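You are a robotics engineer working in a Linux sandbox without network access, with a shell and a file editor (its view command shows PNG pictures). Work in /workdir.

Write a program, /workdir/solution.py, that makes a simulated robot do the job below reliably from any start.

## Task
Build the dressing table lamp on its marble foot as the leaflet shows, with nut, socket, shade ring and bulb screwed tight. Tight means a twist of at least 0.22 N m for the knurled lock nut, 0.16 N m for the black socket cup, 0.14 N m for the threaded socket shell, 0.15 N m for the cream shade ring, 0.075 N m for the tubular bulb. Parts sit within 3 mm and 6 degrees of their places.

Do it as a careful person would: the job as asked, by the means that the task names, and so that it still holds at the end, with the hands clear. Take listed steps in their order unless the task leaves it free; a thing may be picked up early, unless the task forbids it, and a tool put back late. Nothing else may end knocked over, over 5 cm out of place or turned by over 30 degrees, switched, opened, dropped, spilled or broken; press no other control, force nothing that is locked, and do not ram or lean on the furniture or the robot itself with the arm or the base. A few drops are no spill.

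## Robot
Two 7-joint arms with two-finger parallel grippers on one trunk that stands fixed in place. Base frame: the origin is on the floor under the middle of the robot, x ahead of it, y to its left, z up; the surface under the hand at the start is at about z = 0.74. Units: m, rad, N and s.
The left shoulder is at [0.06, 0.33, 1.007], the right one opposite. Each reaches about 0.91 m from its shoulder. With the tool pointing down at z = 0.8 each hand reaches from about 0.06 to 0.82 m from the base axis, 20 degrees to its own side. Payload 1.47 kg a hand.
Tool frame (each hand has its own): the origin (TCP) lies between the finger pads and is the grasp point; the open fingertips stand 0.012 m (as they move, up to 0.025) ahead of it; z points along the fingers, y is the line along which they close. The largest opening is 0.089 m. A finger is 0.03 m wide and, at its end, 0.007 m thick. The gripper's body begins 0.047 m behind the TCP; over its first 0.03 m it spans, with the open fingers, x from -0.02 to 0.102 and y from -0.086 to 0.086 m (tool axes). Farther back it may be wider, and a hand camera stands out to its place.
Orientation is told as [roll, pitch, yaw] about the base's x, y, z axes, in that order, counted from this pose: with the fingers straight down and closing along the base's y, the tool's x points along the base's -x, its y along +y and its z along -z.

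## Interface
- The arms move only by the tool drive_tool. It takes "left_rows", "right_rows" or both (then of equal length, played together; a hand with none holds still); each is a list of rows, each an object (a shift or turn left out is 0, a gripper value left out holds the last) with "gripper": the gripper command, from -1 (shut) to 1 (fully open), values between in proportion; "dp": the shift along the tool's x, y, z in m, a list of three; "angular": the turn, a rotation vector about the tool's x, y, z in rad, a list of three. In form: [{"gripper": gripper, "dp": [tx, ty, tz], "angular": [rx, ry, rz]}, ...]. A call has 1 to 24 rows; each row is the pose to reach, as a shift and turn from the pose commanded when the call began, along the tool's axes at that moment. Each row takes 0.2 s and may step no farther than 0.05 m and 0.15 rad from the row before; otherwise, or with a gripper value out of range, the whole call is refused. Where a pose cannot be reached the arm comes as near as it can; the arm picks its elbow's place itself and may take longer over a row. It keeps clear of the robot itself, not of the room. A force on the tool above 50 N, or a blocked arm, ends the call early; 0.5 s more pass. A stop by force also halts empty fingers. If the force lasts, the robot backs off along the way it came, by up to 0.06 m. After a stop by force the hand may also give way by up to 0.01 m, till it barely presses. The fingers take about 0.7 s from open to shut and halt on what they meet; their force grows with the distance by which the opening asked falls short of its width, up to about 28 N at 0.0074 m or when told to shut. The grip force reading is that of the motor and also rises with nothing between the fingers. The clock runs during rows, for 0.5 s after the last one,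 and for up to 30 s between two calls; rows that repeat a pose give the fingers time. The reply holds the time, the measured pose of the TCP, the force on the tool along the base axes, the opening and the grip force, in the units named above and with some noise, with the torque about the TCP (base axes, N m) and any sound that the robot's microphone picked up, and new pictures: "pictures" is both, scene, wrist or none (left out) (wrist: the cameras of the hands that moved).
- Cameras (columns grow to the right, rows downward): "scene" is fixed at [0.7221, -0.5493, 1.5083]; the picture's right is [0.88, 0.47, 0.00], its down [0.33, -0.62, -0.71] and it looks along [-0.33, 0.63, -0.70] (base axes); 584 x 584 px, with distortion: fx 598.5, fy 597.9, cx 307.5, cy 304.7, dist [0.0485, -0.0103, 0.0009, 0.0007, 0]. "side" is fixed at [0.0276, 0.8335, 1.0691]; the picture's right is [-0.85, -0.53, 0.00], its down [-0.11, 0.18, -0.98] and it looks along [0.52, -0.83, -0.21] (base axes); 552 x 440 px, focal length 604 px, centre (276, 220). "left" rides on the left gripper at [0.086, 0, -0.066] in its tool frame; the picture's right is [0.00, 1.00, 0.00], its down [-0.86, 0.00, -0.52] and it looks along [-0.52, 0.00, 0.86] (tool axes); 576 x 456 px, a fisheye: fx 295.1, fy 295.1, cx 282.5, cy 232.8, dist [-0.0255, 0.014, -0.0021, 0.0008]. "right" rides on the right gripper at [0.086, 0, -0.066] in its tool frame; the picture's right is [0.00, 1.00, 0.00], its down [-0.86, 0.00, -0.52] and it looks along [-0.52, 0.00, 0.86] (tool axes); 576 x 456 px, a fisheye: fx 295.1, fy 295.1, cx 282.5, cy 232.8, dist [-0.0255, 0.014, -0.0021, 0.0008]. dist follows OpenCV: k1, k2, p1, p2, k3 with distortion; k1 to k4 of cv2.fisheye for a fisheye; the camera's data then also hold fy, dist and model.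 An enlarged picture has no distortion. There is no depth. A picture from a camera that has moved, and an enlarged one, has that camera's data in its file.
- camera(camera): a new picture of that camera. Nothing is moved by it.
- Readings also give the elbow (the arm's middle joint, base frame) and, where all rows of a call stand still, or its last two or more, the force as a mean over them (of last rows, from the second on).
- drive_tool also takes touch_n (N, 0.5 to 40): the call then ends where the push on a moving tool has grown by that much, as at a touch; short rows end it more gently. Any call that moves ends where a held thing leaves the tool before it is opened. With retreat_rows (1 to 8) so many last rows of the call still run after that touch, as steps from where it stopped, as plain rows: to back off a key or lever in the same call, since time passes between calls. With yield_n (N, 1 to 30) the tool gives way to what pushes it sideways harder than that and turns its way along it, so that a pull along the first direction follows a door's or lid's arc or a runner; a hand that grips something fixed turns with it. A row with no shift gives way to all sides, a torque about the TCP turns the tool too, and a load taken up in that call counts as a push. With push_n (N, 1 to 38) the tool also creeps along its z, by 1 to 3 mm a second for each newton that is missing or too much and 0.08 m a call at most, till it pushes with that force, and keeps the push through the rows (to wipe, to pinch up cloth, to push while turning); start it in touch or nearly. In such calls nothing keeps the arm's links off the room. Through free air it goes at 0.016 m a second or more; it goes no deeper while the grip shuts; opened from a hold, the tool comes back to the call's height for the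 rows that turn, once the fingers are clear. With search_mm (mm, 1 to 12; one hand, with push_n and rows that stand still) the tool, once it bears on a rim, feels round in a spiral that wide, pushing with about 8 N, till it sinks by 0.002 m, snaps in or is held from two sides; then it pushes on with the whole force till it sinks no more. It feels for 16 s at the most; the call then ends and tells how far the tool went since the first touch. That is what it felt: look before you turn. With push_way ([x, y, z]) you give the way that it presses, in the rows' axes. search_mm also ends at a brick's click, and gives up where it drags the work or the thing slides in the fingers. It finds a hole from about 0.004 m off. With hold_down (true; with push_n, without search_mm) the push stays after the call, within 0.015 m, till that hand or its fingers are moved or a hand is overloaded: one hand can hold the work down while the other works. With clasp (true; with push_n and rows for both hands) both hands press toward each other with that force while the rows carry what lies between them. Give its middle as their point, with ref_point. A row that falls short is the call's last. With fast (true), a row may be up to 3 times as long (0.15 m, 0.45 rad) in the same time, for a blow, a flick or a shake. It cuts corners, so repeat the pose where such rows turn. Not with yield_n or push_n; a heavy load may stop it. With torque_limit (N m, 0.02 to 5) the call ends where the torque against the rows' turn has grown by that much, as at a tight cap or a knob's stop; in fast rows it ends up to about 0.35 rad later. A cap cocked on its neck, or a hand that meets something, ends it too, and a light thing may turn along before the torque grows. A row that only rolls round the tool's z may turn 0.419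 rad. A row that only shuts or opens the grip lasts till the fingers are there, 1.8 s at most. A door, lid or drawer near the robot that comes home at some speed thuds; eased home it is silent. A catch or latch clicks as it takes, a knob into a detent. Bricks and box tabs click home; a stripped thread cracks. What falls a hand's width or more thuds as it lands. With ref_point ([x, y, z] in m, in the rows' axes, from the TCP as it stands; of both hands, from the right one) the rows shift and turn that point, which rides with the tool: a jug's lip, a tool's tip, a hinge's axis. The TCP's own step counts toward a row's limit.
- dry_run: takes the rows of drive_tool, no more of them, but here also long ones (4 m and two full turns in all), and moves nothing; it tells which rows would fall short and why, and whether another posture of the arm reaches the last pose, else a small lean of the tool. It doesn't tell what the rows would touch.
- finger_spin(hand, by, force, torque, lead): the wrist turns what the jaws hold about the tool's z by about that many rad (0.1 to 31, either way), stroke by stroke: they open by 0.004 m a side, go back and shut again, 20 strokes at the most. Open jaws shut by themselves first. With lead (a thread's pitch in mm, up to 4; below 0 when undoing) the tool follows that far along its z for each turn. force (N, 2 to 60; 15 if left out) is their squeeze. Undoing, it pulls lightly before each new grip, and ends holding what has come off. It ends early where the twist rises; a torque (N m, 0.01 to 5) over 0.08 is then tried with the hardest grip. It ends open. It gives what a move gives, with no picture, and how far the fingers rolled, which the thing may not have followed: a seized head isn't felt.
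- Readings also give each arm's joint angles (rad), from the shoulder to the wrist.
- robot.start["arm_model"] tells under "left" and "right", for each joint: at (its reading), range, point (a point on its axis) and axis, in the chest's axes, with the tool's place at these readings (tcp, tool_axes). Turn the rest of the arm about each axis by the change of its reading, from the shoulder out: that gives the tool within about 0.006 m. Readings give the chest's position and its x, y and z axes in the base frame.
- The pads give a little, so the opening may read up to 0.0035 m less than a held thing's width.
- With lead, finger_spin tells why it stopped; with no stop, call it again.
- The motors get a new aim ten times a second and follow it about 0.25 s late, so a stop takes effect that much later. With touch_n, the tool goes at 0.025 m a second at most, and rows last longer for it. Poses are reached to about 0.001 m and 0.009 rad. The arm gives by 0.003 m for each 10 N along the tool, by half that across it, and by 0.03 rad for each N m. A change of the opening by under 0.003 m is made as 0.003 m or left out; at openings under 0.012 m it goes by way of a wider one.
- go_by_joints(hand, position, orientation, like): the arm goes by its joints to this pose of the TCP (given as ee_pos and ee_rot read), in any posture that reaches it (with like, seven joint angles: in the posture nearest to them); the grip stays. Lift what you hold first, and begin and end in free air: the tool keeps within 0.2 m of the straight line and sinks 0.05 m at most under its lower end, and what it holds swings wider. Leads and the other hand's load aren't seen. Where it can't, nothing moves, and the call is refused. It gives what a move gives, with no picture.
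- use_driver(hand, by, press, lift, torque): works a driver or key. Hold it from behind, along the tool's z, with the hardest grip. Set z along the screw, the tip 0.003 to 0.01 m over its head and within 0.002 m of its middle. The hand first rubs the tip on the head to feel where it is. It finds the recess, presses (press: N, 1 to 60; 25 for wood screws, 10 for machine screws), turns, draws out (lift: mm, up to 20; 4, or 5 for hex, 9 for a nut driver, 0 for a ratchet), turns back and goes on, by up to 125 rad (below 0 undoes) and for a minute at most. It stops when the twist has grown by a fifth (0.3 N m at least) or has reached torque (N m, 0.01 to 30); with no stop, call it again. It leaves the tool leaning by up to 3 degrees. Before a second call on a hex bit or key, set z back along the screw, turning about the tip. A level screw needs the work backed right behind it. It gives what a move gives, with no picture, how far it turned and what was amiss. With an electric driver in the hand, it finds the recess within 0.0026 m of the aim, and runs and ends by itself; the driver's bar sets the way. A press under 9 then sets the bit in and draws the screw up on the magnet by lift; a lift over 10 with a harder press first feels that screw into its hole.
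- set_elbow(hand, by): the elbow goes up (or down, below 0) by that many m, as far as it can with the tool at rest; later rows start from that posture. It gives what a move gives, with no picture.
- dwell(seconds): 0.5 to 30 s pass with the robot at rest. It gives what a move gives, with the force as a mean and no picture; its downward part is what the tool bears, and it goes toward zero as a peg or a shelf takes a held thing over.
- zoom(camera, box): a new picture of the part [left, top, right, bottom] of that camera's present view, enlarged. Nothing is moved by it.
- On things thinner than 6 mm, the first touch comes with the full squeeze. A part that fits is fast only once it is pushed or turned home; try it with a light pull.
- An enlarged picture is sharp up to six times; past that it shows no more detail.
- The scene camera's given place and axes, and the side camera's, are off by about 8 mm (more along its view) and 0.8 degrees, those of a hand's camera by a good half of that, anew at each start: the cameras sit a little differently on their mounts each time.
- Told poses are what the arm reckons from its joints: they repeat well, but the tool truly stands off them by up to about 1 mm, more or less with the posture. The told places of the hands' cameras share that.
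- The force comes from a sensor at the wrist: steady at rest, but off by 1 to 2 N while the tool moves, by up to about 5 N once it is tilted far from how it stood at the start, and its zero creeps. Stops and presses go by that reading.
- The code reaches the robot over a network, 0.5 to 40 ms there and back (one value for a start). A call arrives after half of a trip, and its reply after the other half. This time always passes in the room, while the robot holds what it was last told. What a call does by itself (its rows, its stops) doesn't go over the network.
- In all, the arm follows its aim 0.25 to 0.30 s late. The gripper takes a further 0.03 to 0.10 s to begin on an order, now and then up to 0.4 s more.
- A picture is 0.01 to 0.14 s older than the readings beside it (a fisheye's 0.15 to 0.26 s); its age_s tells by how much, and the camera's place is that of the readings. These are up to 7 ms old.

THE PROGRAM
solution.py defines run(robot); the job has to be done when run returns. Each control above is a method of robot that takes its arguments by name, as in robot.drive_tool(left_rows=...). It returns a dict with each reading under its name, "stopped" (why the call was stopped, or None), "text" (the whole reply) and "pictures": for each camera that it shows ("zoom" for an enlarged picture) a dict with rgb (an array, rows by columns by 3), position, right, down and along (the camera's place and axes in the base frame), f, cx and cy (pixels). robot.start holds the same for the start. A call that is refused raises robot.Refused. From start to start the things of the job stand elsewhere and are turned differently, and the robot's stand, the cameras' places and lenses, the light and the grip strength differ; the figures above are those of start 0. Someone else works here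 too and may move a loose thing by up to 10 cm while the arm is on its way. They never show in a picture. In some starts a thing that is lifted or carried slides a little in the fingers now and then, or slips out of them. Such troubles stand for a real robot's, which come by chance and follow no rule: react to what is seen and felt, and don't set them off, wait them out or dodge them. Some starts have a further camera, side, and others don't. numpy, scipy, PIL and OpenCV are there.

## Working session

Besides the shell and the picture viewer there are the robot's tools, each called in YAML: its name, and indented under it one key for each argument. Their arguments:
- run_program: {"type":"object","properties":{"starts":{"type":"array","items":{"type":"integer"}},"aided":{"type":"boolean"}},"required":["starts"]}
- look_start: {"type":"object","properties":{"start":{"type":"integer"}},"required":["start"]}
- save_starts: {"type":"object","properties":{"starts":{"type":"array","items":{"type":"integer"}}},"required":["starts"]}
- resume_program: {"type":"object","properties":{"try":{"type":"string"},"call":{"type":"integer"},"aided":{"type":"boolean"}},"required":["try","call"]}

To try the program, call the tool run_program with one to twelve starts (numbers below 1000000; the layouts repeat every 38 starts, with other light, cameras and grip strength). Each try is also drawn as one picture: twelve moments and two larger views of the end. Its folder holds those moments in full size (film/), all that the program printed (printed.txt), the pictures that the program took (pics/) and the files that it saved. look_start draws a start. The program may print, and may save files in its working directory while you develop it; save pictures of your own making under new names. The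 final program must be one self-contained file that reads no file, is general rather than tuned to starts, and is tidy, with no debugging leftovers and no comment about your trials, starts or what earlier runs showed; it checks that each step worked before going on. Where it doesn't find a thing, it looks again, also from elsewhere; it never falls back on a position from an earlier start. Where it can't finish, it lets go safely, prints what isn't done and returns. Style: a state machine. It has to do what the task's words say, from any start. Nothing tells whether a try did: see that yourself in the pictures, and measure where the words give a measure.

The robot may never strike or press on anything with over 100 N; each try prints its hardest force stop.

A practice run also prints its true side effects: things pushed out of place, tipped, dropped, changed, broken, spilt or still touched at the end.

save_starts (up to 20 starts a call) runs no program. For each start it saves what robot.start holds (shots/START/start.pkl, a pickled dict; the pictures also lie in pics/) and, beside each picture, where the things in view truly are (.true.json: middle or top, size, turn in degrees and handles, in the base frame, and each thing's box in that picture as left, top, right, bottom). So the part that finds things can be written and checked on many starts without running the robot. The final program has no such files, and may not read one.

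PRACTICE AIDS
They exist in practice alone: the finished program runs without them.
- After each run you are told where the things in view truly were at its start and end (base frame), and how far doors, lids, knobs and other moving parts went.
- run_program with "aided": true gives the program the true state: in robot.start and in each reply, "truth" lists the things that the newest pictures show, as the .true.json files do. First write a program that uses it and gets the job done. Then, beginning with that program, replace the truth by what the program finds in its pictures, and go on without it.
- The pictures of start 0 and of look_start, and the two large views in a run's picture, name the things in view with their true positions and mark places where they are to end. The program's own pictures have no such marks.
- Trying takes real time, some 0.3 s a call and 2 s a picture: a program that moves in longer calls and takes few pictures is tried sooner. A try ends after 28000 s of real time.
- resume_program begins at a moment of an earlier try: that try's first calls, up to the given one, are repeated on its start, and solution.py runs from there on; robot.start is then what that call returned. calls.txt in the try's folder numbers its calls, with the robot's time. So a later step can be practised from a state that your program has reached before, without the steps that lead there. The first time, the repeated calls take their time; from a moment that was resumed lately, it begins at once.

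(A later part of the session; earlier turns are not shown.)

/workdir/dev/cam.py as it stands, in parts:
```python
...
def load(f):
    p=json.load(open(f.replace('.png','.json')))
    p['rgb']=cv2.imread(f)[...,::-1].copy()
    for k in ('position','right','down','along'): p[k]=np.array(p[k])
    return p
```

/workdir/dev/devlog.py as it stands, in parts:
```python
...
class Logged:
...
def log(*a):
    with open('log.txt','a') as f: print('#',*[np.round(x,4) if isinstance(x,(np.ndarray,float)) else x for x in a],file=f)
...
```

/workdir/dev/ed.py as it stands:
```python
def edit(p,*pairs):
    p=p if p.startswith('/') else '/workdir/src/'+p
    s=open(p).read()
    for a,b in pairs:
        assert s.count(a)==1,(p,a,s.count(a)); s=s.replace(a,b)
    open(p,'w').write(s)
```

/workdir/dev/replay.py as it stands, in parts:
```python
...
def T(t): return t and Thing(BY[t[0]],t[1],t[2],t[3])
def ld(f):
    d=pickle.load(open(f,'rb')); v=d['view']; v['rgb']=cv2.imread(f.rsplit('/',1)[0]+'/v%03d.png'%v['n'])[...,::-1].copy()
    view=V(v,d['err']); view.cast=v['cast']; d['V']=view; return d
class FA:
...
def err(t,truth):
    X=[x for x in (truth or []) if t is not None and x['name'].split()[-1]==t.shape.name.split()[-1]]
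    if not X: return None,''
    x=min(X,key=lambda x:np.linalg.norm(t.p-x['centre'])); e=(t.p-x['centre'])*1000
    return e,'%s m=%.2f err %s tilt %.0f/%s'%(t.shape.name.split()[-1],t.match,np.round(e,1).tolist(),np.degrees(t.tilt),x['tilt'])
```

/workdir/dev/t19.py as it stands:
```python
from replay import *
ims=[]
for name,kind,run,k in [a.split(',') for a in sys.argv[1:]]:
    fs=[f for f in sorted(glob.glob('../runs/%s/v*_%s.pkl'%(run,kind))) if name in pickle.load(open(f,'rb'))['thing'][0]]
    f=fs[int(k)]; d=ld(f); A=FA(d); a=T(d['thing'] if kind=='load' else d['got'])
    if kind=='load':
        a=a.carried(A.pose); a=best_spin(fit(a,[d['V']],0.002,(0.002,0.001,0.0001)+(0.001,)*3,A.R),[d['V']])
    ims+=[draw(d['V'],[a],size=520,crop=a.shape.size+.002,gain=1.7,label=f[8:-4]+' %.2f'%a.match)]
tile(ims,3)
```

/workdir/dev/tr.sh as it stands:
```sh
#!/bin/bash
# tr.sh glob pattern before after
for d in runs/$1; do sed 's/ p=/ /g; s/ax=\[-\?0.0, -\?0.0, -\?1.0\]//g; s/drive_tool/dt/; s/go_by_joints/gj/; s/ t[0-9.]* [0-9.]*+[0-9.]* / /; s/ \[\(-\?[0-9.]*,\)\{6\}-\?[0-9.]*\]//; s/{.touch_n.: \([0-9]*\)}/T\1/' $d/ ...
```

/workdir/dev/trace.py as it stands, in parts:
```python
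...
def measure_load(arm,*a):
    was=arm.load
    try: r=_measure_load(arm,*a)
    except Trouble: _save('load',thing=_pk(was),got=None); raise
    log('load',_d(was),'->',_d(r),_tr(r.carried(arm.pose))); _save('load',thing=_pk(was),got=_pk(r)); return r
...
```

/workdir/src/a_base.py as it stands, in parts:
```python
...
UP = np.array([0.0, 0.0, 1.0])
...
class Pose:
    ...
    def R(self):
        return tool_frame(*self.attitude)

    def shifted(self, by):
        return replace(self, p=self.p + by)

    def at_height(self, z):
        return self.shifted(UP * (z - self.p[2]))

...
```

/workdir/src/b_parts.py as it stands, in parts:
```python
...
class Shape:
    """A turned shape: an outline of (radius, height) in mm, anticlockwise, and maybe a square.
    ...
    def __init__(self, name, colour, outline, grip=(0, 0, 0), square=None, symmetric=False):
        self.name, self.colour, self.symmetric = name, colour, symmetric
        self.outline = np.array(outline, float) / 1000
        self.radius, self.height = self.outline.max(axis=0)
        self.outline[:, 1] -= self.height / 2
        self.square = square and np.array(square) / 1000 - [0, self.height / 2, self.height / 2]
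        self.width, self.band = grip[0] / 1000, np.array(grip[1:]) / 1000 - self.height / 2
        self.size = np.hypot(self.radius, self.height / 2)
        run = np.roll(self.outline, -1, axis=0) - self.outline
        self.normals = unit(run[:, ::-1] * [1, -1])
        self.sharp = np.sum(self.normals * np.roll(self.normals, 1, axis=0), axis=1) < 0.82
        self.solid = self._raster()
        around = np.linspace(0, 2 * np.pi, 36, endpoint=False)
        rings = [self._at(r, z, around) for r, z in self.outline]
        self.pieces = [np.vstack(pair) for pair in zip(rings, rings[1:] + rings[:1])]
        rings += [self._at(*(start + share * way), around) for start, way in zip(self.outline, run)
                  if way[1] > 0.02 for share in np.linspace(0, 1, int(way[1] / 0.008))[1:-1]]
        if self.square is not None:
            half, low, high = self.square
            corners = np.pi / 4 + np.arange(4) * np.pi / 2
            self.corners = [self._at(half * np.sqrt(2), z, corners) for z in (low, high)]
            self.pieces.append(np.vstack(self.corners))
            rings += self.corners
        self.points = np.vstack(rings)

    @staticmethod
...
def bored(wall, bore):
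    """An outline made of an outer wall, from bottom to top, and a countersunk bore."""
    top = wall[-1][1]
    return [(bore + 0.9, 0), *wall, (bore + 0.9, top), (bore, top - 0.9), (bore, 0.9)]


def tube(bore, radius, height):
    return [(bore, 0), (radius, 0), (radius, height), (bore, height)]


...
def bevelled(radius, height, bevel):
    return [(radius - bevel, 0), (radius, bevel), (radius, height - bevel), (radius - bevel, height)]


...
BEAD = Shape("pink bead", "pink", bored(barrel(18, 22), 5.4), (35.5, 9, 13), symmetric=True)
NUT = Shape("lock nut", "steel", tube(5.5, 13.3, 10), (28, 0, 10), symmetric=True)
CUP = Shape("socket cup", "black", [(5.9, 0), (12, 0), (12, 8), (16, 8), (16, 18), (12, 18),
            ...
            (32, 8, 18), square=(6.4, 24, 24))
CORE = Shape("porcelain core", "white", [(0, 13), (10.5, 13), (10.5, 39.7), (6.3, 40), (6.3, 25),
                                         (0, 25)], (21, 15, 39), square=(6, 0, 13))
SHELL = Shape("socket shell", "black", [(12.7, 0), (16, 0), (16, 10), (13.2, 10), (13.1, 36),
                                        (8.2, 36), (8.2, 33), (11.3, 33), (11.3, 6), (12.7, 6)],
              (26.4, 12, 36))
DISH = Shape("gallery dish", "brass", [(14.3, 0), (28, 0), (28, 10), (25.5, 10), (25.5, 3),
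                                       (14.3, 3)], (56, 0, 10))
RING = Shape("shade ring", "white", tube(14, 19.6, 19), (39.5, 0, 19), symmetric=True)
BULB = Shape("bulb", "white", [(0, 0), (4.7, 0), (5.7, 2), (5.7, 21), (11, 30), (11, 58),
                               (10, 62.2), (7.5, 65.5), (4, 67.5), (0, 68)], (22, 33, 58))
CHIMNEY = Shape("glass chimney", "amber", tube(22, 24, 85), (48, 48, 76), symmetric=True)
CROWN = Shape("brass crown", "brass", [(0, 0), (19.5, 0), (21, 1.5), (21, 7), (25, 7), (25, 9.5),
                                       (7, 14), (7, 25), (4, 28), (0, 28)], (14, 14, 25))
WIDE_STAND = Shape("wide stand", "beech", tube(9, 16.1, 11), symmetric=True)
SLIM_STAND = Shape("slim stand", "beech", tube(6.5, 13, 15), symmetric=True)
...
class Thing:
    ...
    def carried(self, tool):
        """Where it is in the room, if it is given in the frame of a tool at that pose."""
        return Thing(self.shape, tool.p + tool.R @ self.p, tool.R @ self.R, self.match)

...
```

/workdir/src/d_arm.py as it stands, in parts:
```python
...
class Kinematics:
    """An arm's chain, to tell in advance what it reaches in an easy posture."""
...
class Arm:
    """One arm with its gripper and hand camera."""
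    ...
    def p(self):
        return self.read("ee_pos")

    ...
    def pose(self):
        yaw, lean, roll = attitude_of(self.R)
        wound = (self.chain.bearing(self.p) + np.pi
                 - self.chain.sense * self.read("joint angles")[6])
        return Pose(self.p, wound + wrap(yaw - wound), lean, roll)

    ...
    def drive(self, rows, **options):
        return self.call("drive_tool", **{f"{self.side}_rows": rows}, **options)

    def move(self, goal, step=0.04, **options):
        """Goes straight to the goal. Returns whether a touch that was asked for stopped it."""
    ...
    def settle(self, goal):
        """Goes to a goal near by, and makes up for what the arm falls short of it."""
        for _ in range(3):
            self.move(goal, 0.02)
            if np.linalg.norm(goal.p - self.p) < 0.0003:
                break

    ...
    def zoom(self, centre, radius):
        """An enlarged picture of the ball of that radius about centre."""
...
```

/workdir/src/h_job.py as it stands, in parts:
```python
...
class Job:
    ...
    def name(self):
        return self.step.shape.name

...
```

```bash
cd /workdir/dev; python3 - <<'EOF'
from ed import edit
edit('b_parts.py',
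('''CORE = Shape("porcelain core", "white", [(0, 13), (10.5, 13), (10.5, 39.7), (6.3, 40), (6.3, 25),
                                         (0, 25)], (21, 15, 39), square=(6, 0, 13))
SHELL = Shape("socket shell", "black", [(12.7, 0), (16, 0), (16, 10), (13.2, 10), (13.1, 36),
                                        (8.2, 36), (8.2, 33), (11.3, 33), (11.3, 6), (12.7, 6)],
              (26.4, 12, 36))
DISH = Shape("gallery dish", "brass", [(14.3, 0), (28, 0), (28, 10), (25.5, 10), (25.5, 3),
                                       (14.3, 3)], (56, 0, 10))
RING = Shape("shade ring", "white", tube(14, 19.6, 19), (39.5, 0, 19), symmetric=True)
BULB = Shape("bulb", "white", [(0, 0), (4.7, 0), (5.7, 2), (5.7, 21), (11, 30), (11, 58),
                               (10, 62.2), (7.5, 65.5), (4, 67.5), (0, 68)], (22, 33, 58))
CHIMNEY = Shape("glass chimney", "amber", tube(22, 24, 85), (48, 48, 76), symmetric=True)
CROWN = Shape("brass crown", "brass", [(0, 0), (19.5, 0), (21, 1.5), (21, 7), (25, 7), (25, 9.5),
                                       (7, 14), (7, 25), (4, 28), (0, 28)], (14, 14, 25))
''','''CORE = Shape("porcelain core", "white", [(0, 13), (10.5, 13), (10.5, 39.2), (9.7, 40), (7.1, 40),
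                                         (6.4, 39.3), (6.4, 25), (0, 25)],
             (21, 15, 39), square=(6.1, 1.6, 13))
SHELL = Shape("socket shell", "black", [(12.7, 0), (16, 0), (16, 10), (13.4, 10), (13.4, 35),
                                        (12.4, 36), (8.6, 36), (7.8, 35.2), (7.8, 33), (11.3, 33),
                                        (11.3, 6), (12.7, 6)], (26.4, 12, 36))
DISH = Shape("gallery dish", "brass", [(14.4, 0), (28, 0), (28, 10), (25.8, 10), (25.8, 3),
                                       (14.4, 3)], (56, 0, 10))
RING = Shape("shade ring", "white", bored(bevelled(19.8, 19, 0.8), 14.1), (39.5, 0, 19),
             symmetric=True)
BULB = Shape("bulb", "white", [(0, 0), (4.3, 0), (5.6, 2.2), (5.6, 20), (11, 29.3), (11, 58.6),
                               (10, 62.5), (7.5, 65.6), (4, 67.5), (0, 68)], (22, 33, 58))
CHIMNEY = Shape("glass chimney", "amber", tube(21.8, 24, 85), (48, 48, 76), symmetric=True)
CROWN = Shape("brass crown", "brass", [(0, 0), (19.2, 0), (20.4, 1.2), (20.4, 7), (25, 7),
                                       (25, 9.5), (7, 13), (7, 25), (4, 28), (0, 28)], (14, 14, 25))
'''),
('tube(5.5, 13.3, 10)','tube(5.5, 13.4, 10)'))
EOF
export OMP_NUM_THREADS=1; python3 t18.py '017*' redo; python3 t19.py shell,load,017_start3,0 shell,load,017_start0,0 shell,load,017_start22,0 core,load,017_start1,0 core,load,017_start18,0 cup,load,017_start5,0
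```

```text
brass plinth   n10 meas  0.2 -0.1  0.2 sd  0.5  1.0  0.3 | prior  0.3 -0.1  0.1 sd  0.7  0.6  0.3 | tilted 2 m 0.84 | onto  0.5  0.0 rel -0.4 -0.2 sd  0.5  0.5 m 0.75
teal ball      n 8 meas  0.3 -0.3 -0.1 sd  0.7  1.0  0.3 | prior  0.7  0.1 -0.0 sd  1.1  0.5  0.3 | tilted 1 m 0.81 | onto  0.7 -0.2 rel -0.3  0.1 sd  0.3  0.5 m 0.76
brass spacer   n18 meas  0.6 -0.1 -0.0 sd  0.8  1.0  0.3 | prior  0.4 -0.0  0.0 sd  0.8  0.4  0.3 | tilted 1 m 0.89 | onto  0.3 -0.2 rel  0.3  0.2 sd  0.4  0.3 m 0.78
walnut drum    n10 meas -0.1 -0.1 -0.1 sd  0.9  0.7  0.3 | prior -0.1  0.1 -0.1 sd  1.0  0.2  0.4 | tilted 1 m 0.78 | onto -0.1 -0.1 rel -0.0 -0.1 sd  0.5  0.4 m 0.80
pink bead      n 7 meas  0.2 -0.2 -0.2 sd  0.6  0.5  0.3 | prior  0.2 -0.1 -0.2 sd  0.7  0.5  0.3 | tilted 0 m 0.84 | onto -0.4 -0.1 rel  0.5 -0.0 sd  0.3  0.6 m 0.81
lock nut       n 8 meas  0.0  0.0 -0.3 sd  0.7  0.8  0.2 | prior -0.5 -0.1 -0.2 sd  1.0  0.3  0.2 | tilted 0 m 0.85 | onto -0.6  0.0 rel  0.7  0.0 sd  1.2  0.3 m 0.78
socket cup     n13 meas -0.4  0.1  0.4 sd  0.7  0.5  0.7 | prior -0.3  0.1  0.2 sd  0.5  0.3  0.5 | tilted 1 m 0.70 | onto -0.7 -0.0 rel  0.4 -0.1 sd  0.6  0.3 m 0.82
porcelain core n10 meas -0.1  0.2 -0.3 sd  0.6  0.7  0.3 | prior  0.0 -0.2 -0.2 sd  0.7  0.5  0.3 | tilted 3 m 0.79 | onto -0.2  0.4 rel  0.0  0.0 sd  0.4  0.5 m 0.83
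socket shell   n 9 meas  0.5  0.6 -0.3 sd  0.5  0.5  0.3 | prior  0.0  0.1 -0.4 sd  0.6  0.5  0.4 | tilted 0 m 0.66 | onto  0.6  0.5 rel -0.0  0.1 sd  0.6  0.2 m 0.84
gallery dish   n 9 meas  0.9 -0.1 -0.3 sd  0.8  0.9  0.4 | prior  0.9 -0.3 -0.0 sd  0.8  0.6  0.6 | tilted 1 m 0.80 | onto  0.2  0.1 rel  0.7 -0.2 sd  0.3  0.2 m 0.78
shade ring     n11 meas  0.6 -0.1 -0.2 sd  0.8  0.5  0.3 | prior -0.6 -0.4 -0.1 sd  0.6  0.2  0.5 | tilted 0 m 0.79 | onto  0.1  0.1 rel  0.6 -0.2 sd  0.3  0.3 m 0.73
bulb           n 7 meas  0.2  0.3 -0.2 sd  0.6  0.6  0.3 | prior -0.0 -0.2 -0.2 sd  0.5  0.4  0.2 | tilted 0 m 0.77 | onto -0.0  0.5 rel  0.2 -0.2 sd  0.4  0.5 m 0.82
glass chimney  n10 meas  0.2 -0.2  0.1 sd  0.5  0.5  0.3 | prior  0.6 -0.2  0.1 sd  0.6  0.5  0.4 | tilted 1 m 0.82 | onto  0.2 -0.1 rel  0.0 -0.1 sd  0.4  0.5 m 0.90
brass crown    n 7 meas  0.1 -0.5 -0.1 sd  0.4  0.9  0.3 | prior  0.1  0.0 -0.2 sd  0.4  0.6  0.3 | tilted 0 m 0.84 | onto -0.3 -0.6 rel  0.4  0.1 sd  0.3  0.4 m 0.83
```

View /workdir/dev/m1.png

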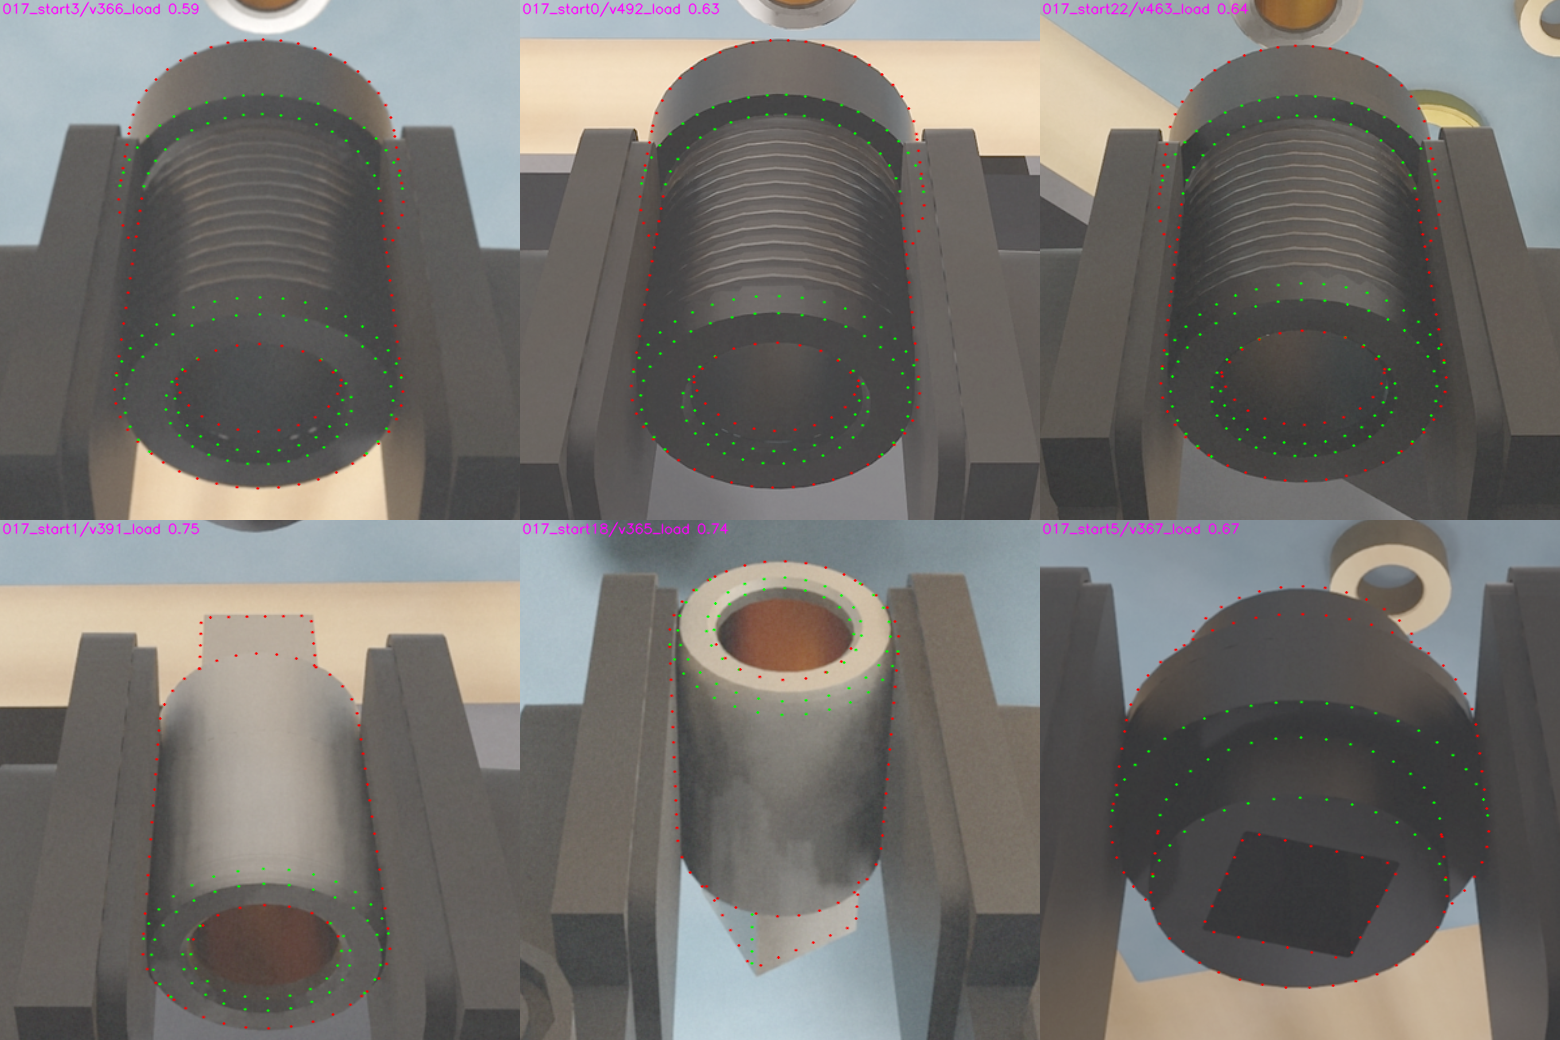

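```bash
cd /workdir/dev; python3 - <<'EOF'
from ed import edit
edit('b_parts.py',('        self.points = np.vstack(rings)\n','        self.points = np.vstack([*rings, (0, 0, -self.height / 2)])\n'))
EOF
cat > t21.py <<'EOF'
from replay import *
for f in sorted(glob.glob('../runs/'+sys.argv[1]+'/v*_load.pkl')):
    d=pickle.load(open(f,'rb')); a=T(d['thing']); A=FA(ld(f))
    try: b=measure_load(A)
    except Trouble as e: print(f,e); continue
    w=b.carried(A.pose); e,s=err(w,d['truth']); e0,s0=err(a.carried(A.pose),d['truth']); tilt=np.degrees(np.arccos(np.clip(a.R[:,2]@b.R[:,2],-1,1)))
    X=[x for x in d['truth'] if x['name'].split()[-1]==a.shape.name.split()[-1]]; x=min(X,key=lambda x:np.linalg.norm(w.p-x['centre'])) if X else None
    if tilt>1 or e is None or abs(np.degrees(w.tilt)-x['tilt'])>1.5 or np.linalg.norm(e)>2: print(f[8:-9],'turned %.1f'%tilt,s,'| prior',s0)
EOF
export OMP_NUM_THREADS=1; python3 t21.py '017*'; cd ..; dev/tr.sh '017*' 'TROUBLE the \(walnut drum\|lock nut\) did not' 9 0 230
```

```text
017_start0/v131 turned 1.3 ball m=0.75 err [0.5, 0.4, 0.1] tilt 1/3 | prior ball m=0.00 err [-0.3, -0.5, 0.1] tilt 0/3
017_start0/v468 turned 1.1 core m=0.80 err [0.6, -0.3, -0.7] tilt 1/1 | prior core m=0.00 err [0.4, -1.2, -0.8] tilt 0/1
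017_start0/v519 turned 0.1 dish m=0.82 err [-1.7, -1.8, -0.7] tilt 18/18 | prior dish m=0.00 err [-1.8, -1.2, -0.5] tilt 17/18
017_start0/v571 turned 11.1 ring m=0.82 err [-0.1, -0.8, -0.7] tilt 11/11 | prior ring m=0.80 err [1.1, -0.8, -3.4] tilt 0/11
017_start0/v574 turned 0.7 ring m=0.78 err [0.6, -1.0, -2.2] tilt 1/3 | prior ring m=0.79 err [0.8, -0.8, -2.5] tilt 0/3
017_start1/v102 turned 1.3 plinth m=0.85 err [-1.6, 0.1, 0.3] tilt 1/1 | prior plinth m=0.00 err [-1.6, -1.1, -0.1] tilt 0/1
017_start1/v401 turned 2.5 core m=0.79 err [0.8, -0.4, 0.5] tilt 2/2 | prior core m=0.76 err [0.2, -1.0, 0.1] tilt 0/2
017_start1/v513 turned 2.6 ring m=0.80 err [0.2, -0.5, 0.0] tilt 2/2 | prior ring m=0.71 err [-0.7, -2.2, -2.4] tilt 0/2
017_start1/v523 turned 16.0 ring m=0.79 err [0.9, -0.4, -1.0] tilt 16/16 | prior ring m=0.71 err [0.3, -0.7, -3.5] tilt 0/16
017_start1/v602 turned 0.1 chimney m=0.85 err [0.6, 0.4, 0.5] tilt 0/180 | prior chimney m=0.00 err [-0.0, -0.5, 0.3] tilt 0/180
017_start1/v620 turned 0.0 chimney m=0.82 err [0.8, -0.3, 0.6] tilt 0/180 | prior chimney m=0.00 err [0.4, -0.6, 0.4] tilt 0/180
017_start18/v173 turned 1.1 spacer m=0.89 err [0.1, -1.3, -0.3] tilt 1/1 | prior spacer m=0.00 err [0.3, 0.2, -0.4] tilt 0/1
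017_start18/v198 turned 0.2 drum m=0.77 err [-0.3, -0.9, -0.4] tilt 0/2 | prior drum m=0.00 err [-0.0, 0.1, -0.0] tilt 0/2
017_start18/v334 turned 0.1 cup m=0.62 err [1.0, -0.4, -0.1] tilt 0/2 | prior cup m=0.00 err [0.6, 0.2, 0.2] tilt 0/2
017_start18/v365 turned 3.1 core m=0.87 err [-0.5, 0.2, -0.7] tilt 93/93 | prior core m=0.00 err [-0.7, -0.3, -0.1] tilt 90/93
017_start18/v388 turned 2.6 core m=0.83 err [0.3, -1.0, -0.5] tilt 3/2 | prior core m=0.00 err [0.2, 1.0, -0.4] tilt 0/2
017_start18/v417 turned 1.9 core m=0.77 err [-0.2, -1.1, -0.5] tilt 2/1 | prior core m=0.71 err [1.9, -1.1, -1.1] tilt 0/1
017_start18/v427 turned 1.8 core m=0.79 err [0.6, -1.6, -0.2] tilt 2/1 | prior core m=0.73 err [0.2, -2.1, -1.1] tilt 0/1
017_start22/v365 turned 3.0 cup m=0.76 err [0.0, -1.0, -0.1] tilt 87/88 | prior cup m=0.00 err [0.6, 0.5, -0.8] tilt 90/88
017_start22/v386 turned 0.9 cup m=0.74 err [0.7, 1.3, 1.1] tilt 1/3 | prior cup m=0.00 err [0.5, 0.6, 0.5] tilt 1/3
017_start22/v517 turned 0.2 ring m=0.74 err [-0.6, -1.4, -0.5] tilt 0/2 | prior ring m=0.00 err [-0.5, -0.4, -0.6] tilt 0/2
017_start22/v544 turned 7.3 ring m=0.82 err [0.9, -0.6, -0.8] tilt 7/7 | prior ring m=0.77 err [2.1, -0.9, -3.2] tilt 0/7
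017_start22/v547 turned 2.7 ring m=0.84 err [0.5, -1.1, -0.8] tilt 3/3 | prior ring m=0.77 err [0.9, -1.6, -2.5] tilt 0/3
017_start22/v605 turned 4.6 chimney m=0.81 err [0.1, -0.7, 0.2] tilt 4/176 | prior chimney m=0.00 err [-1.1, -1.8, 0.8] tilt 0/176
017_start22/v624 turned 0.1 chimney m=0.84 err [0.3, -0.6, -0.0] tilt 0/180 | prior chimney m=0.00 err [-0.4, -0.7, 0.1] tilt 0/180
017_start5/v092 turned 1.6 plinth m=0.85 err [0.3, 0.3, -0.2] tilt 16/17 | prior plinth m=0.00 err [-0.5, 1.2, -0.2] tilt 17/17
017_start5/v185 turned 0.3 spacer m=0.89 err [-0.8, 2.1, 0.2] tilt 0/1 | prior spacer m=0.00 err [-1.5, 1.6, 0.2] tilt 0/1
017_start5/v209 turned 3.0 drum m=0.79 err [0.0, 1.6, -0.8] tilt 3/3 | prior drum m=0.00 err [-0.3, 0.2, -0.4] tilt 0/3
017_start5/v454 turned 0.1 dish m=0.80 err [-0.2, 2.1, -0.3] tilt 0/0 | prior dish m=0.00 err [-0.1, 0.9, -0.2] tilt 0/0
017_start5/v480 turned 0.3 ring m=0.73 err [-0.4, -0.3, -0.2] tilt 0/2 | prior ring m=0.00 err [-0.2, 1.1, 0.4] tilt 0/2
017_start5/v559 turned 0.4 chimney m=0.80 err [-0.7, 0.4, 0.3] tilt 0/180 | prior chimney m=0.00 err [-0.8, 0.3, -0.4] tilt 0/180
017_start5/v578 turned 0.1 chimney m=0.81 err [-0.3, -0.4, -0.0] tilt 0/180 | prior chimney m=0.00 err [-1.0, -0.2, 0.1] tilt 0/180
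017_start5/v606 turned 0.0 crown m=0.85 err [0.5, 2.1, -0.5] tilt 0/0 | prior crown m=0.00 err [0.2, 1.1, -0.5] tilt 0/0
017_start6/v279 turned 1.8 nut m=0.80 err [0.3, 0.1, -0.5] tilt 2/0 | prior nut m=0.85 err [-0.3, 0.8, 4.1] tilt 0/0
017_start6/v282 turned 0.0 nut m=0.83 err [-0.1, 0.8, -0.7] tilt 0/2 | prior nut m=0.80 err [-0.4, 0.6, -0.5] tilt 0/2
017_start6/v345 turned 0.3 cup m=0.81 err [-0.8, -0.9, 1.8] tilt 0/2 | prior cup m=0.00 err [-0.1, 0.0, 0.3] tilt 0/2
017_start6/v505 turned 3.6 dish m=0.84 err [-1.3, -1.5, 0.2] tilt 3/3 | prior dish m=0.00 err [-1.2, -1.7, 1.0] tilt 0/3
017_start6/v532 turned 2.4 ring m=0.80 err [-0.6, 0.3, 0.0] tilt 2/3 | prior ring m=0.73 err [-1.7, -0.6, -2.1] tilt 0/3
017_start6/v542 turned 1.0 ring m=0.84 err [1.0, -0.1, -0.4] tilt 1/1 | prior ring m=0.72 err [-0.0, -1.3, -2.6] tilt 0/1
017_start6/v551 turned 0.3 ring m=0.77 err [1.6, 0.2, -1.3] tilt 0/2 | prior ring m=0.76 err [1.1, 0.6, -1.8] tilt 0/2
18: 213 gj l  [0.3946,-0.086,0.9705] [-0.002,0.0,-2.932] [-0.2,0.2,-0.5] 0.044  
18: 214 dt l  [0.3928,-0.0859,0.9705] [-0.002,0.0,-2.932] [-0.2,0.4,-0.6] 0.044  
18: # load drum [0.2, 0.0, 19.6]  m=0.00 -> drum [-0.8, 1.1, 18.9] ax=[0.002, -0.0, -1.0] m=0.80 ERR [0.2, -1.1, -0.4] tilt 0/0 yaw 160.0
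18: # lamp end [393.7, -86.1, 895.0]  m=0.00 -> end [392.5, -87.0, 895.0]  m=0.78 
18: # ===== PUT_ON walnut drum troubles 0
18: 217 dt l  [0.3927,-0.0859,0.9343] [0.002,0.003,-2.932] [-0.4,0.1,-0.2] 0.044  
18: 218 dt l  [0.3927,-0.0858,0.9333] [0.002,0.003,-2.932] [-0.5,0.2,-0.4] 0.044  
18: 219 dt l  [0.3927,-0.0861,0.9342] [0.002,0.003,-2.932] [-0.3,0.3,-0.3] 0.044  
18: 220 dt l T8 [0.3934,-0.0857,0.9269] [0.0,0.003,-2.932] [-0.4,1.2,0.1] 0.044 stopped in row 9 (left hand): TOUCH 
18: # !!!!! TROUBLE the walnut drum did not go down
22: 319 gj r  [0.4431,0.0158,0.969] [0.0,0.003,-0.452] [0.6,0.6,-0.5] 0.0272  
22: 320 dt r  [0.4431,0.0163,0.969] [0.0,0.003,-0.452] [0.8,0.4,-0.5] 0.0272  
22: # load nut [-0.4, -0.0, 21.9]  m=0.00 -> nut [-0.1, -0.3, 21.9]  m=0.84 ERR [1.0, -1.0, 0.1] tilt 0/1 yaw -41.0
22: # lamp end [443.5, 16.2, 895.0]  m=0.00 -> end [441.0, 15.6, 895.0]  m=0.66 
22: # ===== PUT_ON lock nut troubles 0
22: 323 dt r  [0.4412,0.0167,0.9328] [-0.002,-0.005,-0.452] [0.3,0.2,-0.2] 0.0272  
22: 324 dt r  [0.4407,0.0152,0.9328] [0.002,0.002,-0.452] [0.6,0.3,-0.5] 0.0272  
22: 325 dt r  [0.441,0.0167,0.9326] [0.002,0.002,-0.452] [0.1,0.4,-0.3] 0.0272  
22: 326 dt r T8 [0.4416,0.0163,0.9289] [0.002,0.002,-0.452] [0.7,0.6,0.7] 0.0272 stopped in row 7 (right hand): TOUCH 
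22: # !!!!! TROUBLE the lock nut did not go down
6: 182 gj r  [0.3931,-0.0863,0.9693] [0.0,0.002,-3.135] [-0.1,0.8,-0.1] 0.0437  
6: 183 dt r  [0.3931,-0.0863,0.9694] [-0.002,0.002,-3.135] [-0.3,0.6,0.0] 0.0437  
6: # load drum [-0.3, -0.0, 18.4]  m=0.00 -> drum [-0.0, -0.5, 18.2]  m=0.78 ERR [0.1, 0.2, 0.2] tilt 0/0 yaw 174.0
6: # lamp end [392.7, -86.2, 895.0]  m=0.00 -> end [393.2, -84.5, 895.0]  m=0.83 
6: # ===== PUT_ON walnut drum troubles 0
6: 186 dt r  [0.3923,-0.0849,0.9332] [0.002,-0.002,-3.135] [-0.1,0.7,0.2] 0.0437  
6: 187 dt r  [0.3936,-0.0852,0.9333] [0.002,-0.002,-3.135] [-0.2,0.8,0.1] 0.0437  
6: 188 dt r  [0.3935,-0.0852,0.9333] [0.002,-0.002,-3.135] [-0.1,0.7,0.2] 0.0437  
6: 189 dt r T8 [0.3935,-0.0844,0.9263] [0.002,-0.002,-3.135] [-0.6,0.4,-0.1] 0.0437 stopped in row 9 (right hand): TOUCH 
6: # !!!!! TROUBLE the walnut drum did not go down
6: --
6: 267 gj r  [0.393,-0.0858,0.9688] [0.003,0.0,-3.142] [-0.4,0.6,-0.4] 0.0273  
6: 268 dt r  [0.3933,-0.0863,0.9684] [-0.005,0.0,-3.14] [-0.3,0.8,-0.7] 0.0273  
6: # load nut [-0.3, 0.0, 21.5]  m=0.00 -> nut [-0.1, -0.7, 21.4]  m=0.85 ERR [0.2, 0.5, -0.0] tilt 0/0 yaw -46.0
6: # lamp end [392.7, -86.2, 895.0]  m=0.00 -> end [393.4, -84.3, 895.0]  m=0.83 
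6: # ===== PUT_ON lock nut troubles 0
6: 271 dt r  [0.3931,-0.0859,0.9321] [0.004,0.0,-3.14] [-0.3,0.8,-0.5] 0.0273  
6: 272 dt r  [0.3934,-0.0847,0.9322] [0.004,0.0,-3.14] [-0.5,0.6,-0.5] 0.0273  
6: 273 dt r  [0.3936,-0.0845,0.9331] [-0.005,0.002,-3.14] [-0.4,0.7,-0.5] 0.0273  
6: 274 dt r T8 [0.3936,-0.0847,0.9265] [-0.005,0.002,-3.14] [-1.3,-0.1,0.5] 0.0273 stopped in row 8 (right hand): TOUCH 
6: # !!!!! TROUBLE the lock nut did not go down
```

```bash
cd /workdir; cat dev/build.py; grep -n "^21[6-9]\|^22[01]" runs/017_start18/calls.txt | cut -c1-200; cat > dev/probe2.py <<'EOF'

import sys
sys.path.insert(0,'/workdir/dev')
from devlog import Logged,log
def run(robot):
    robot=Logged(robot); readings=dict(robot.start)
    st=robot.start
    side='left' if st['left_finger_gap']<0.06 else 'right'
    arm=Arm.__new__(Arm); arm.robot,arm.side,arm.readings=robot,side,readings
    import pickle
    s0=pickle.load(open('/workdir/shots/18/start.pkl','rb'))
    arm.chain=Kinematics(s0['arm_model'][side],s0['chest position'])
    def truth(name):
        r=robot.zoom(camera=side,box=[200,150,380,330]); T={x['name'].split()[-1]:x for x in r['truth']}
        x=T[name]; log('truth',name,'rel hand',np.round(1000*(np.array(x['centre'])-arm.p),1).tolist(),'tilt',x['tilt'],'foot',T['foot']['centre']); return np.array(x['centre']),np.array(T['foot']['centre'])
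    c,f=truth('drum'); top=arm.pose.shifted((f-c)*(1,1,0))
    def rows(dz,step): 
        d=arm.R.T@(-UP); n=int(dz/step); return [{'dp':(d*step*(i+1)).tolist()} for i in range(n)]
    for off in ((0.001,0),(0,0.0016),(-0.0022,0),(0,-0.003)):
        for m in (1,2,3,4):
            log('=== off',off,'method',m)
            arm.settle(top.shifted(np.r_[off,0]))
            if m==1: arm.drive(rows(0.018,0.0015),touch_n=8)
            if m==2: arm.drive(rows(0.018,0.0015),touch_n=15)
            if m==3: arm.drive(rows(0.018,0.0015),touch_n=10,yield_n=2)
            if m==4:
                r=arm.drive(rows(0.018,0.0015),touch_n=5)
                if r['stopped']: arm.drive([{}]*2,push_n=8,search_mm=4,push_way=(arm.R.T@-UP).tolist())
            c,f=truth('drum')
            arm.move(arm.pose.shifted((f-c)*(1,1,0)).at_height(top.p[2]),0.01)
EOF
python3 dev/build.py dev/probe2.py
```

```text
import sys,glob
fs=sorted(glob.glob('/workdir/src/*.py'))
extra=sys.argv[1:]
open('/workdir/solution.py','w').write(''.join(open(f).read() for f in fs+extra))
216:216 335.8 s zoom
217:217 337.1 s drive_tool
218:218 338.3 s drive_tool
219:219 339.4 s drive_tool
220:220 341.7 s drive_tool
221:221 343.1 s drive_tool
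```

resume_program:
  try: "017_start18"
  call: 219
  aided: true

```text
start 18: the program crashed; ended at 448 s after 68 calls; force stops 0; side effects: dl drum is still touched; picture: runs/018_start18/film.png
truly, at the start (base frame, m): brass plinth middle [0.453, 0.158, 0.755], turned 38.0 degrees; teal ceramic ball middle [0.528, -0.051, 0.767], turned 174.0 degrees; brass spacer middle [0.484, 0.036, 0.754], turned 89.0 degrees; walnut drum middle [0.549, 0.118, 0.756], turned 147.0 degrees; brass spacer middle [0.263, 0.169, 0.754], turned 55.0 degrees; pink ceramic bead middle [0.255, -0.014, 0.76], turned 60.0 degrees; porcelain core middle [0.59, -0.155, 0.751], turned 77.0 degrees; brass gallery dish middle [0.288, -0.356, 0.754], turned -59.0 degrees; amber glass chimney middle [0.44, -0.219, 0.791], turned 67.0 degrees; brass crown middle [0.352, 0.152, 0.763], turned -27.0 degrees; knurled lock nut middle [0.542, 0.043, 0.754], turned 122.0 degrees; black socket cup middle [0.352, -0.195, 0.761], turned 5.0 degrees; threaded socket shell middle [0.278, -0.259, 0.767], turned 162.0 degrees; cream shade ring middle [0.509, -0.295, 0.758], turned -170.0 degrees; tubular bulb middle [0.513, -0.411, 0.774], turned -52.0 degrees; marble lamp foot middle [0.393, -0.085, 0.825], turned -90.0 degrees
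truly, at the end (base frame, m): brass plinth middle [0.392, -0.085, 0.781], turned 39.0 degrees; teal ceramic ball middle [0.392, -0.084, 0.805], turned -119.0 degrees; brass spacer middle [0.392, -0.084, 0.828], turned 89.0 degrees; walnut drum middle [0.394, -0.081, 0.914], turned 148.0 degrees; brass spacer middle [0.263, 0.169, 0.754], turned 55.0 degrees; pink ceramic bead middle [0.255, -0.014, 0.76], turned 60.0 degrees; porcelain core middle [0.59, -0.155, 0.751], turned 77.0 degrees; brass gallery dish middle [0.288, -0.356, 0.754], turned -59.0 degrees; amber glass chimney middle [0.44, -0.219, 0.791], turned 67.0 degrees; brass crown middle [0.352, 0.152, 0.763], turned -27.0 degrees; knurled lock nut middle [0.542, 0.043, 0.754], turned 122.0 degrees; black socket cup middle [0.352, -0.195, 0.761], turned 5.0 degrees; threaded socket shell middle [0.278, -0.259, 0.767], turned 162.0 degrees; cream shade ring middle [0.509, -0.295, 0.758], turned -170.0 degrees; tubular bulb middle [0.513, -0.411, 0.774], turned -52.0 degrees; marble lamp foot middle [0.392, -0.085, 0.825], turned -90.0 degrees
Traceback (most recent call last):
  File "solution.py", line 1964, in run
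    arm.move(arm.pose.shifted((f-c)*(1,1,0)).at_height(top.p[2]),0.01)
    ~~~~~~~~^^^^^^^^^^^^^^^^^^^^^^^^^^^^^^^^^^^^^^^^^^^^^^^^^^^^^^^^^^
  File "solution.py", line 928, in move
    raise Trouble(f"the {self.side} arm fell short")
<run_path>.Trouble: the left arm fell short
```

```bash
cd /workdir; sed 's/ p=/ /g; s/drive_tool/dt/; s/ \[\(-\?[0-9.]*,\)\{6\}-\?[0-9.]*\]//' runs/018_start18/log.txt | grep -v ' zoom ' | cut -c1-330
```

```text
# truth drum rel hand [0.2, -0.1, -18.5] tilt 0 foot [0.393, -0.085, 0.825]
# === off (0.001, 0) method 1
2 t340.6 0.0+1.8 dt l  [0.394,-0.0843,0.9344] [0.002,0.004,-2.932] [-0.2,0.1,-0.4] 0.044  
3 t341.7 0.0+1.8 dt l  [0.3939,-0.0859,0.9342] [0.002,0.004,-2.932] [-0.2,0.2,-0.3] 0.044  
4 t342.8 0.0+1.9 dt l  [0.3937,-0.0844,0.935] [0.002,0.004,-2.932] [-0.6,0.2,-0.4] 0.044  
5 t345.5 0.0+6.6 dt l {'touch_n': 8} [0.3938,-0.0847,0.9179] [0.0,0.004,-2.932] [-0.4,-0.1,-0.3] 0.044  
# truth drum rel hand [0.2, -0.3, -17.9] tilt 0 foot [0.393, -0.085, 0.825]
7 t346.9 0.0+2.3 dt l  [0.3928,-0.0842,0.9346] [-0.003,0.0,-2.932] [-0.4,0.1,-0.7] 0.044  
# === off (0.001, 0) method 2
8 t348.0 0.0+1.8 dt l  [0.3937,-0.085,0.9343] [0.003,0.005,-2.932] [-0.1,0.1,-0.2] 0.044  
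9 t350.7 0.0+7.8 dt l {'touch_n': 15} [0.3937,-0.0853,0.9179] [0.003,0.005,-2.932] [-0.4,0.0,-0.2] 0.044  
# truth drum rel hand [0.3, 0.3, -17.9] tilt 0 foot [0.393, -0.085, 0.825]
11 t352.1 0.0+2.5 dt l  [0.393,-0.0852,0.9347] [0.003,0.005,-2.932] [-0.4,0.0,-0.6] 0.044  
# === off (0.001, 0) method 3
12 t353.2 0.0+1.8 dt l  [0.3929,-0.0852,0.9347] [0.003,0.005,-2.932] [-0.2,0.1,-0.7] 0.044  
13 t354.3 0.0+2.0 dt l  [0.3943,-0.0848,0.9342] [0.003,0.005,-2.932] [-0.4,0.0,-0.4] 0.044  
14 t355.5 0.0+1.6 dt l  [0.3943,-0.0848,0.9343] [0.003,0.005,-2.932] [-0.4,-0.1,-0.3] 0.044  
15 t358.2 0.0+4.9 dt l {'touch_n': 10, 'yield_n': 2} [0.3938,-0.085,0.9179] [-0.001,0.0,-2.932] [-0.2,0.0,-0.2] 0.044  
# truth drum rel hand [0.2, 0.0, -17.9] tilt 0 foot [0.393, -0.085, 0.825]
17 t359.5 0.0+2.0 dt l  [0.3933,-0.0847,0.9347] [-0.001,0.0,-2.932] [-0.3,0.2,-0.4] 0.044  
# === off (0.001, 0) method 4
18 t360.7 0.0+1.7 dt l  [0.3939,-0.0849,0.9345] [0.005,0.006,-2.932] [-0.2,0.2,-0.2] 0.044  
19 t363.4 0.0+4.2 dt l {'touch_n': 5} [0.3933,-0.0848,0.9181] [0.005,0.006,-2.932] [-0.2,0.0,-0.4] 0.044  
# truth drum rel hand [-0.3, -0.2, -18.1] tilt 0 foot [0.393, -0.085, 0.825]
21 t364.7 0.0+2.1 dt l  [0.3934,-0.0847,0.9344] [0.005,0.006,-2.932] [-0.2,-0.1,-0.5] 0.044  
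# === off (0, 0.0016) method 1
22 t365.9 0.0+1.8 dt l  [0.3929,-0.084,0.9341] [0.005,0.006,-2.932] [-0.2,0.3,-0.5] 0.044  
23 t367.0 0.0+2.1 dt l  [0.3926,-0.083,0.935] [-0.002,0.0,-2.932] [-0.5,0.2,-0.5] 0.044  
24 t368.1 0.0+1.9 dt l  [0.3931,-0.0832,0.9346] [0.005,0.005,-2.932] [-0.3,0.1,-0.1] 0.044  
25 t370.8 0.0+8.2 dt l {'touch_n': 8} [0.3928,-0.084,0.919] [0.011,0.007,-2.932] [0.5,-2.7,1.2] 0.044  
# truth drum rel hand [0.2, 0.0, -18.0] tilt 1 foot [0.393, -0.085, 0.825]
27 t372.2 0.0+3.6 dt l  [0.393,-0.0841,0.9332] [0.005,0.005,-2.932] [-0.2,0.2,-0.5] 0.044  
# === off (0, 0.0016) method 2
28 t373.3 0.0+1.8 dt l  [0.3922,-0.0836,0.935] [-0.002,0.0,-2.932] [-0.4,0.0,-0.3] 0.044  
29 t374.4 0.0+1.8 dt l  [0.3936,-0.0833,0.9348] [0.005,0.005,-2.932] [-0.5,-0.2,-0.5] 0.044  
30 t375.6 0.0+2.0 dt l  [0.3926,-0.0827,0.934] [0.005,0.005,-2.932] [-0.4,-0.1,-0.2] 0.044  
31 t378.3 0.0+8.3 dt l {'touch_n': 15} [0.3926,-0.0843,0.9188] [0.0,0.011,-2.934] [1.0,-2.3,1.0] 0.044  
# truth drum rel hand [0.4, 0.3, -18.8] tilt 0 foot [0.393, -0.085, 0.825]
33 t379.6 0.0+3.5 dt l  [0.3925,-0.0839,0.9333] [-0.003,0.008,-2.932] [-0.3,0.1,-0.5] 0.044  
# === off (0, 0.0016) method 3
34 t380.8 0.0+1.6 dt l  [0.393,-0.0834,0.9345] [0.002,0.002,-2.932] [-0.6,0.0,-0.6] 0.044  
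35 t383.5 0.0+8.1 dt l {'touch_n': 10, 'yield_n': 2} [0.393,-0.0838,0.9177] [0.004,0.0,-2.932] [-0.8,-1.8,0.4] 0.044  
# truth drum rel hand [0.0, -0.2, -18.7] tilt 1 foot [0.393, -0.085, 0.825]
37 t384.9 0.0+3.1 dt l  [0.393,-0.0844,0.9348] [0.002,0.002,-2.932] [-0.4,0.0,-0.4] 0.044  
# === off (0, 0.0016) method 4
38 t386.0 0.0+1.6 dt l  [0.3928,-0.0829,0.9345] [0.002,0.002,-2.932] [-0.4,0.0,-0.5] 0.044  
39 t387.1 0.0+1.8 dt l  [0.3928,-0.083,0.9345] [0.002,0.002,-2.932] [-0.4,0.1,-0.4] 0.044  
40 t388.2 0.0+1.8 dt l  [0.3928,-0.0844,0.9345] [0.009,0.007,-2.932] [-0.5,0.1,-0.2] 0.044  
41 t390.9 0.0+6.3 dt l {'touch_n': 5} [0.3925,-0.0842,0.9181] [0.009,0.007,-2.932] [-0.5,-0.1,-0.5] 0.044  
# truth drum rel hand [0.5, 0.2, -18.1] tilt 1 foot [0.393, -0.085, 0.825]
43 t392.3 0.0+3.3 dt l  [0.3925,-0.0852,0.9344] [0.009,0.007,-2.932] [-0.7,0.1,-0.4] 0.044  
# === off (-0.0022, 0) method 1
44 t393.4 0.0+1.6 dt l  [0.3904,-0.0848,0.9342] [-0.003,0.009,-2.932] [-0.5,0.2,-0.5] 0.044  
45 t394.6 0.0+1.5 dt l  [0.3905,-0.0847,0.9342] [0.002,0.002,-2.932] [-0.7,-0.1,-0.5] 0.044  
46 t395.7 0.0+1.7 dt l  [0.3908,-0.085,0.9345] [0.002,0.002,-2.932] [-0.3,0.2,-0.6] 0.044  
47 t398.4 0.0+7.9 dt l {'touch_n': 8} [0.3926,-0.0843,0.919] [0.003,0.004,-2.93] [2.8,-0.6,0.9] 0.044  
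# truth drum rel hand [-0.6, -0.7, -18.0] tilt 0 foot [0.393, -0.085, 0.825]
49 t399.8 0.0+3.6 dt l  [0.392,-0.0852,0.9338] [0.002,0.002,-2.932] [-0.3,-0.1,-0.7] 0.044  
# === off (-0.0022, 0) method 2
50 t400.9 0.0+1.5 dt l  [0.3913,-0.0847,0.9349] [0.002,0.002,-2.932] [-0.5,-0.2,-0.6] 0.044  
51 t402.0 0.0+1.8 dt l  [0.3903,-0.0852,0.9342] [0.002,0.002,-2.932] [-0.4,0.1,-0.5] 0.044  
52 t403.1 0.0+2.0 dt l  [0.3903,-0.0852,0.9343] [0.002,0.002,-2.932] [-0.5,0.1,-0.3] 0.044  
53 t405.9 0.0+7.7 dt l {'touch_n': 15} [0.3923,-0.0844,0.9187] [0.004,0.011,-2.93] [1.9,-0.7,1.1] 0.044  
# truth drum rel hand [-0.3, -0.6, -17.7] tilt 1 foot [0.393, -0.085, 0.825]
55 t407.2 0.0+4.0 dt l  [0.3914,-0.0844,0.934] [0.002,0.007,-2.932] [-0.6,0.0,-0.5] 0.044  
# === off (-0.0022, 0) method 3
56 t408.4 0.0+1.9 dt l  [0.3908,-0.0851,0.9338] [0.002,0.007,-2.932] [-0.5,0.0,-0.4] 0.044  
57 t409.5 0.0+2.0 dt l  [0.391,-0.0851,0.9349] [0.002,0.007,-2.932] [-0.4,-0.1,-0.4] 0.044  
58 t410.6 0.0+2.1 dt l  [0.3903,-0.0851,0.9348] [0.007,0.0,-2.932] [-0.7,0.1,-0.4] 0.044  
59 t413.3 0.0+8.6 dt l {'touch_n': 10, 'yield_n': 2} [0.3924,-0.0845,0.9194] [0.005,0.002,-2.93] [2.3,-0.7,1.0] 0.044  
# truth drum rel hand [-0.4, -0.5, -18.4] tilt 0 foot [0.393, -0.085, 0.825]
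61 t414.7 0.0+3.2 dt l  [0.3919,-0.085,0.9334] [0.002,-0.002,-2.931] [-0.7,0.2,-0.5] 0.044  
# === off (-0.0022, 0) method 4
62 t415.8 0.0+2.0 dt l  [0.3914,-0.0845,0.9344] [0.002,-0.002,-2.931] [-0.5,-0.1,-0.6] 0.044  
63 t416.9 0.0+2.2 dt l  [0.3903,-0.0853,0.9344] [0.005,0.011,-2.931] [-0.4,-0.1,-0.5] 0.044  
64 t418.1 0.0+1.9 dt l  [0.39,-0.085,0.9344] [-0.004,0.005,-2.93] [-0.6,-0.1,-0.5] 0.044  
65 t420.5 0.0+7.0 dt l {'touch_n': 5} [0.3921,-0.0846,0.9266] [0.003,0.014,-2.927] [2.4,-0.7,-1.3] 0.044 stopped in row 9 (left hand): TOUCH 
66 t445.0 0.0+114.4 dt l {'push_n': 8, 'search_mm': 4, 'push_way': [-0.013999542671148514, -0.002999701505244987, 0.9998975020450238]} [0.3963,-0.0831,0.8573] [0.011,0.0,-2.921] [-4.3,-3.0,7.4] 0.0424  ['the left tool went since the first touch: [0.0044, 0.0016, -0.0029]']
# truth drum rel hand [-3.3, -0.9, -15.3] tilt 0 foot [0.392, -0.085, 0.825]
68 t447.5 0.0+10.3 dt l  [0.3977,-0.08,0.9294] [0.004,0.005,-2.915] [-0.5,-0.2,-0.6] 0.0424  
```

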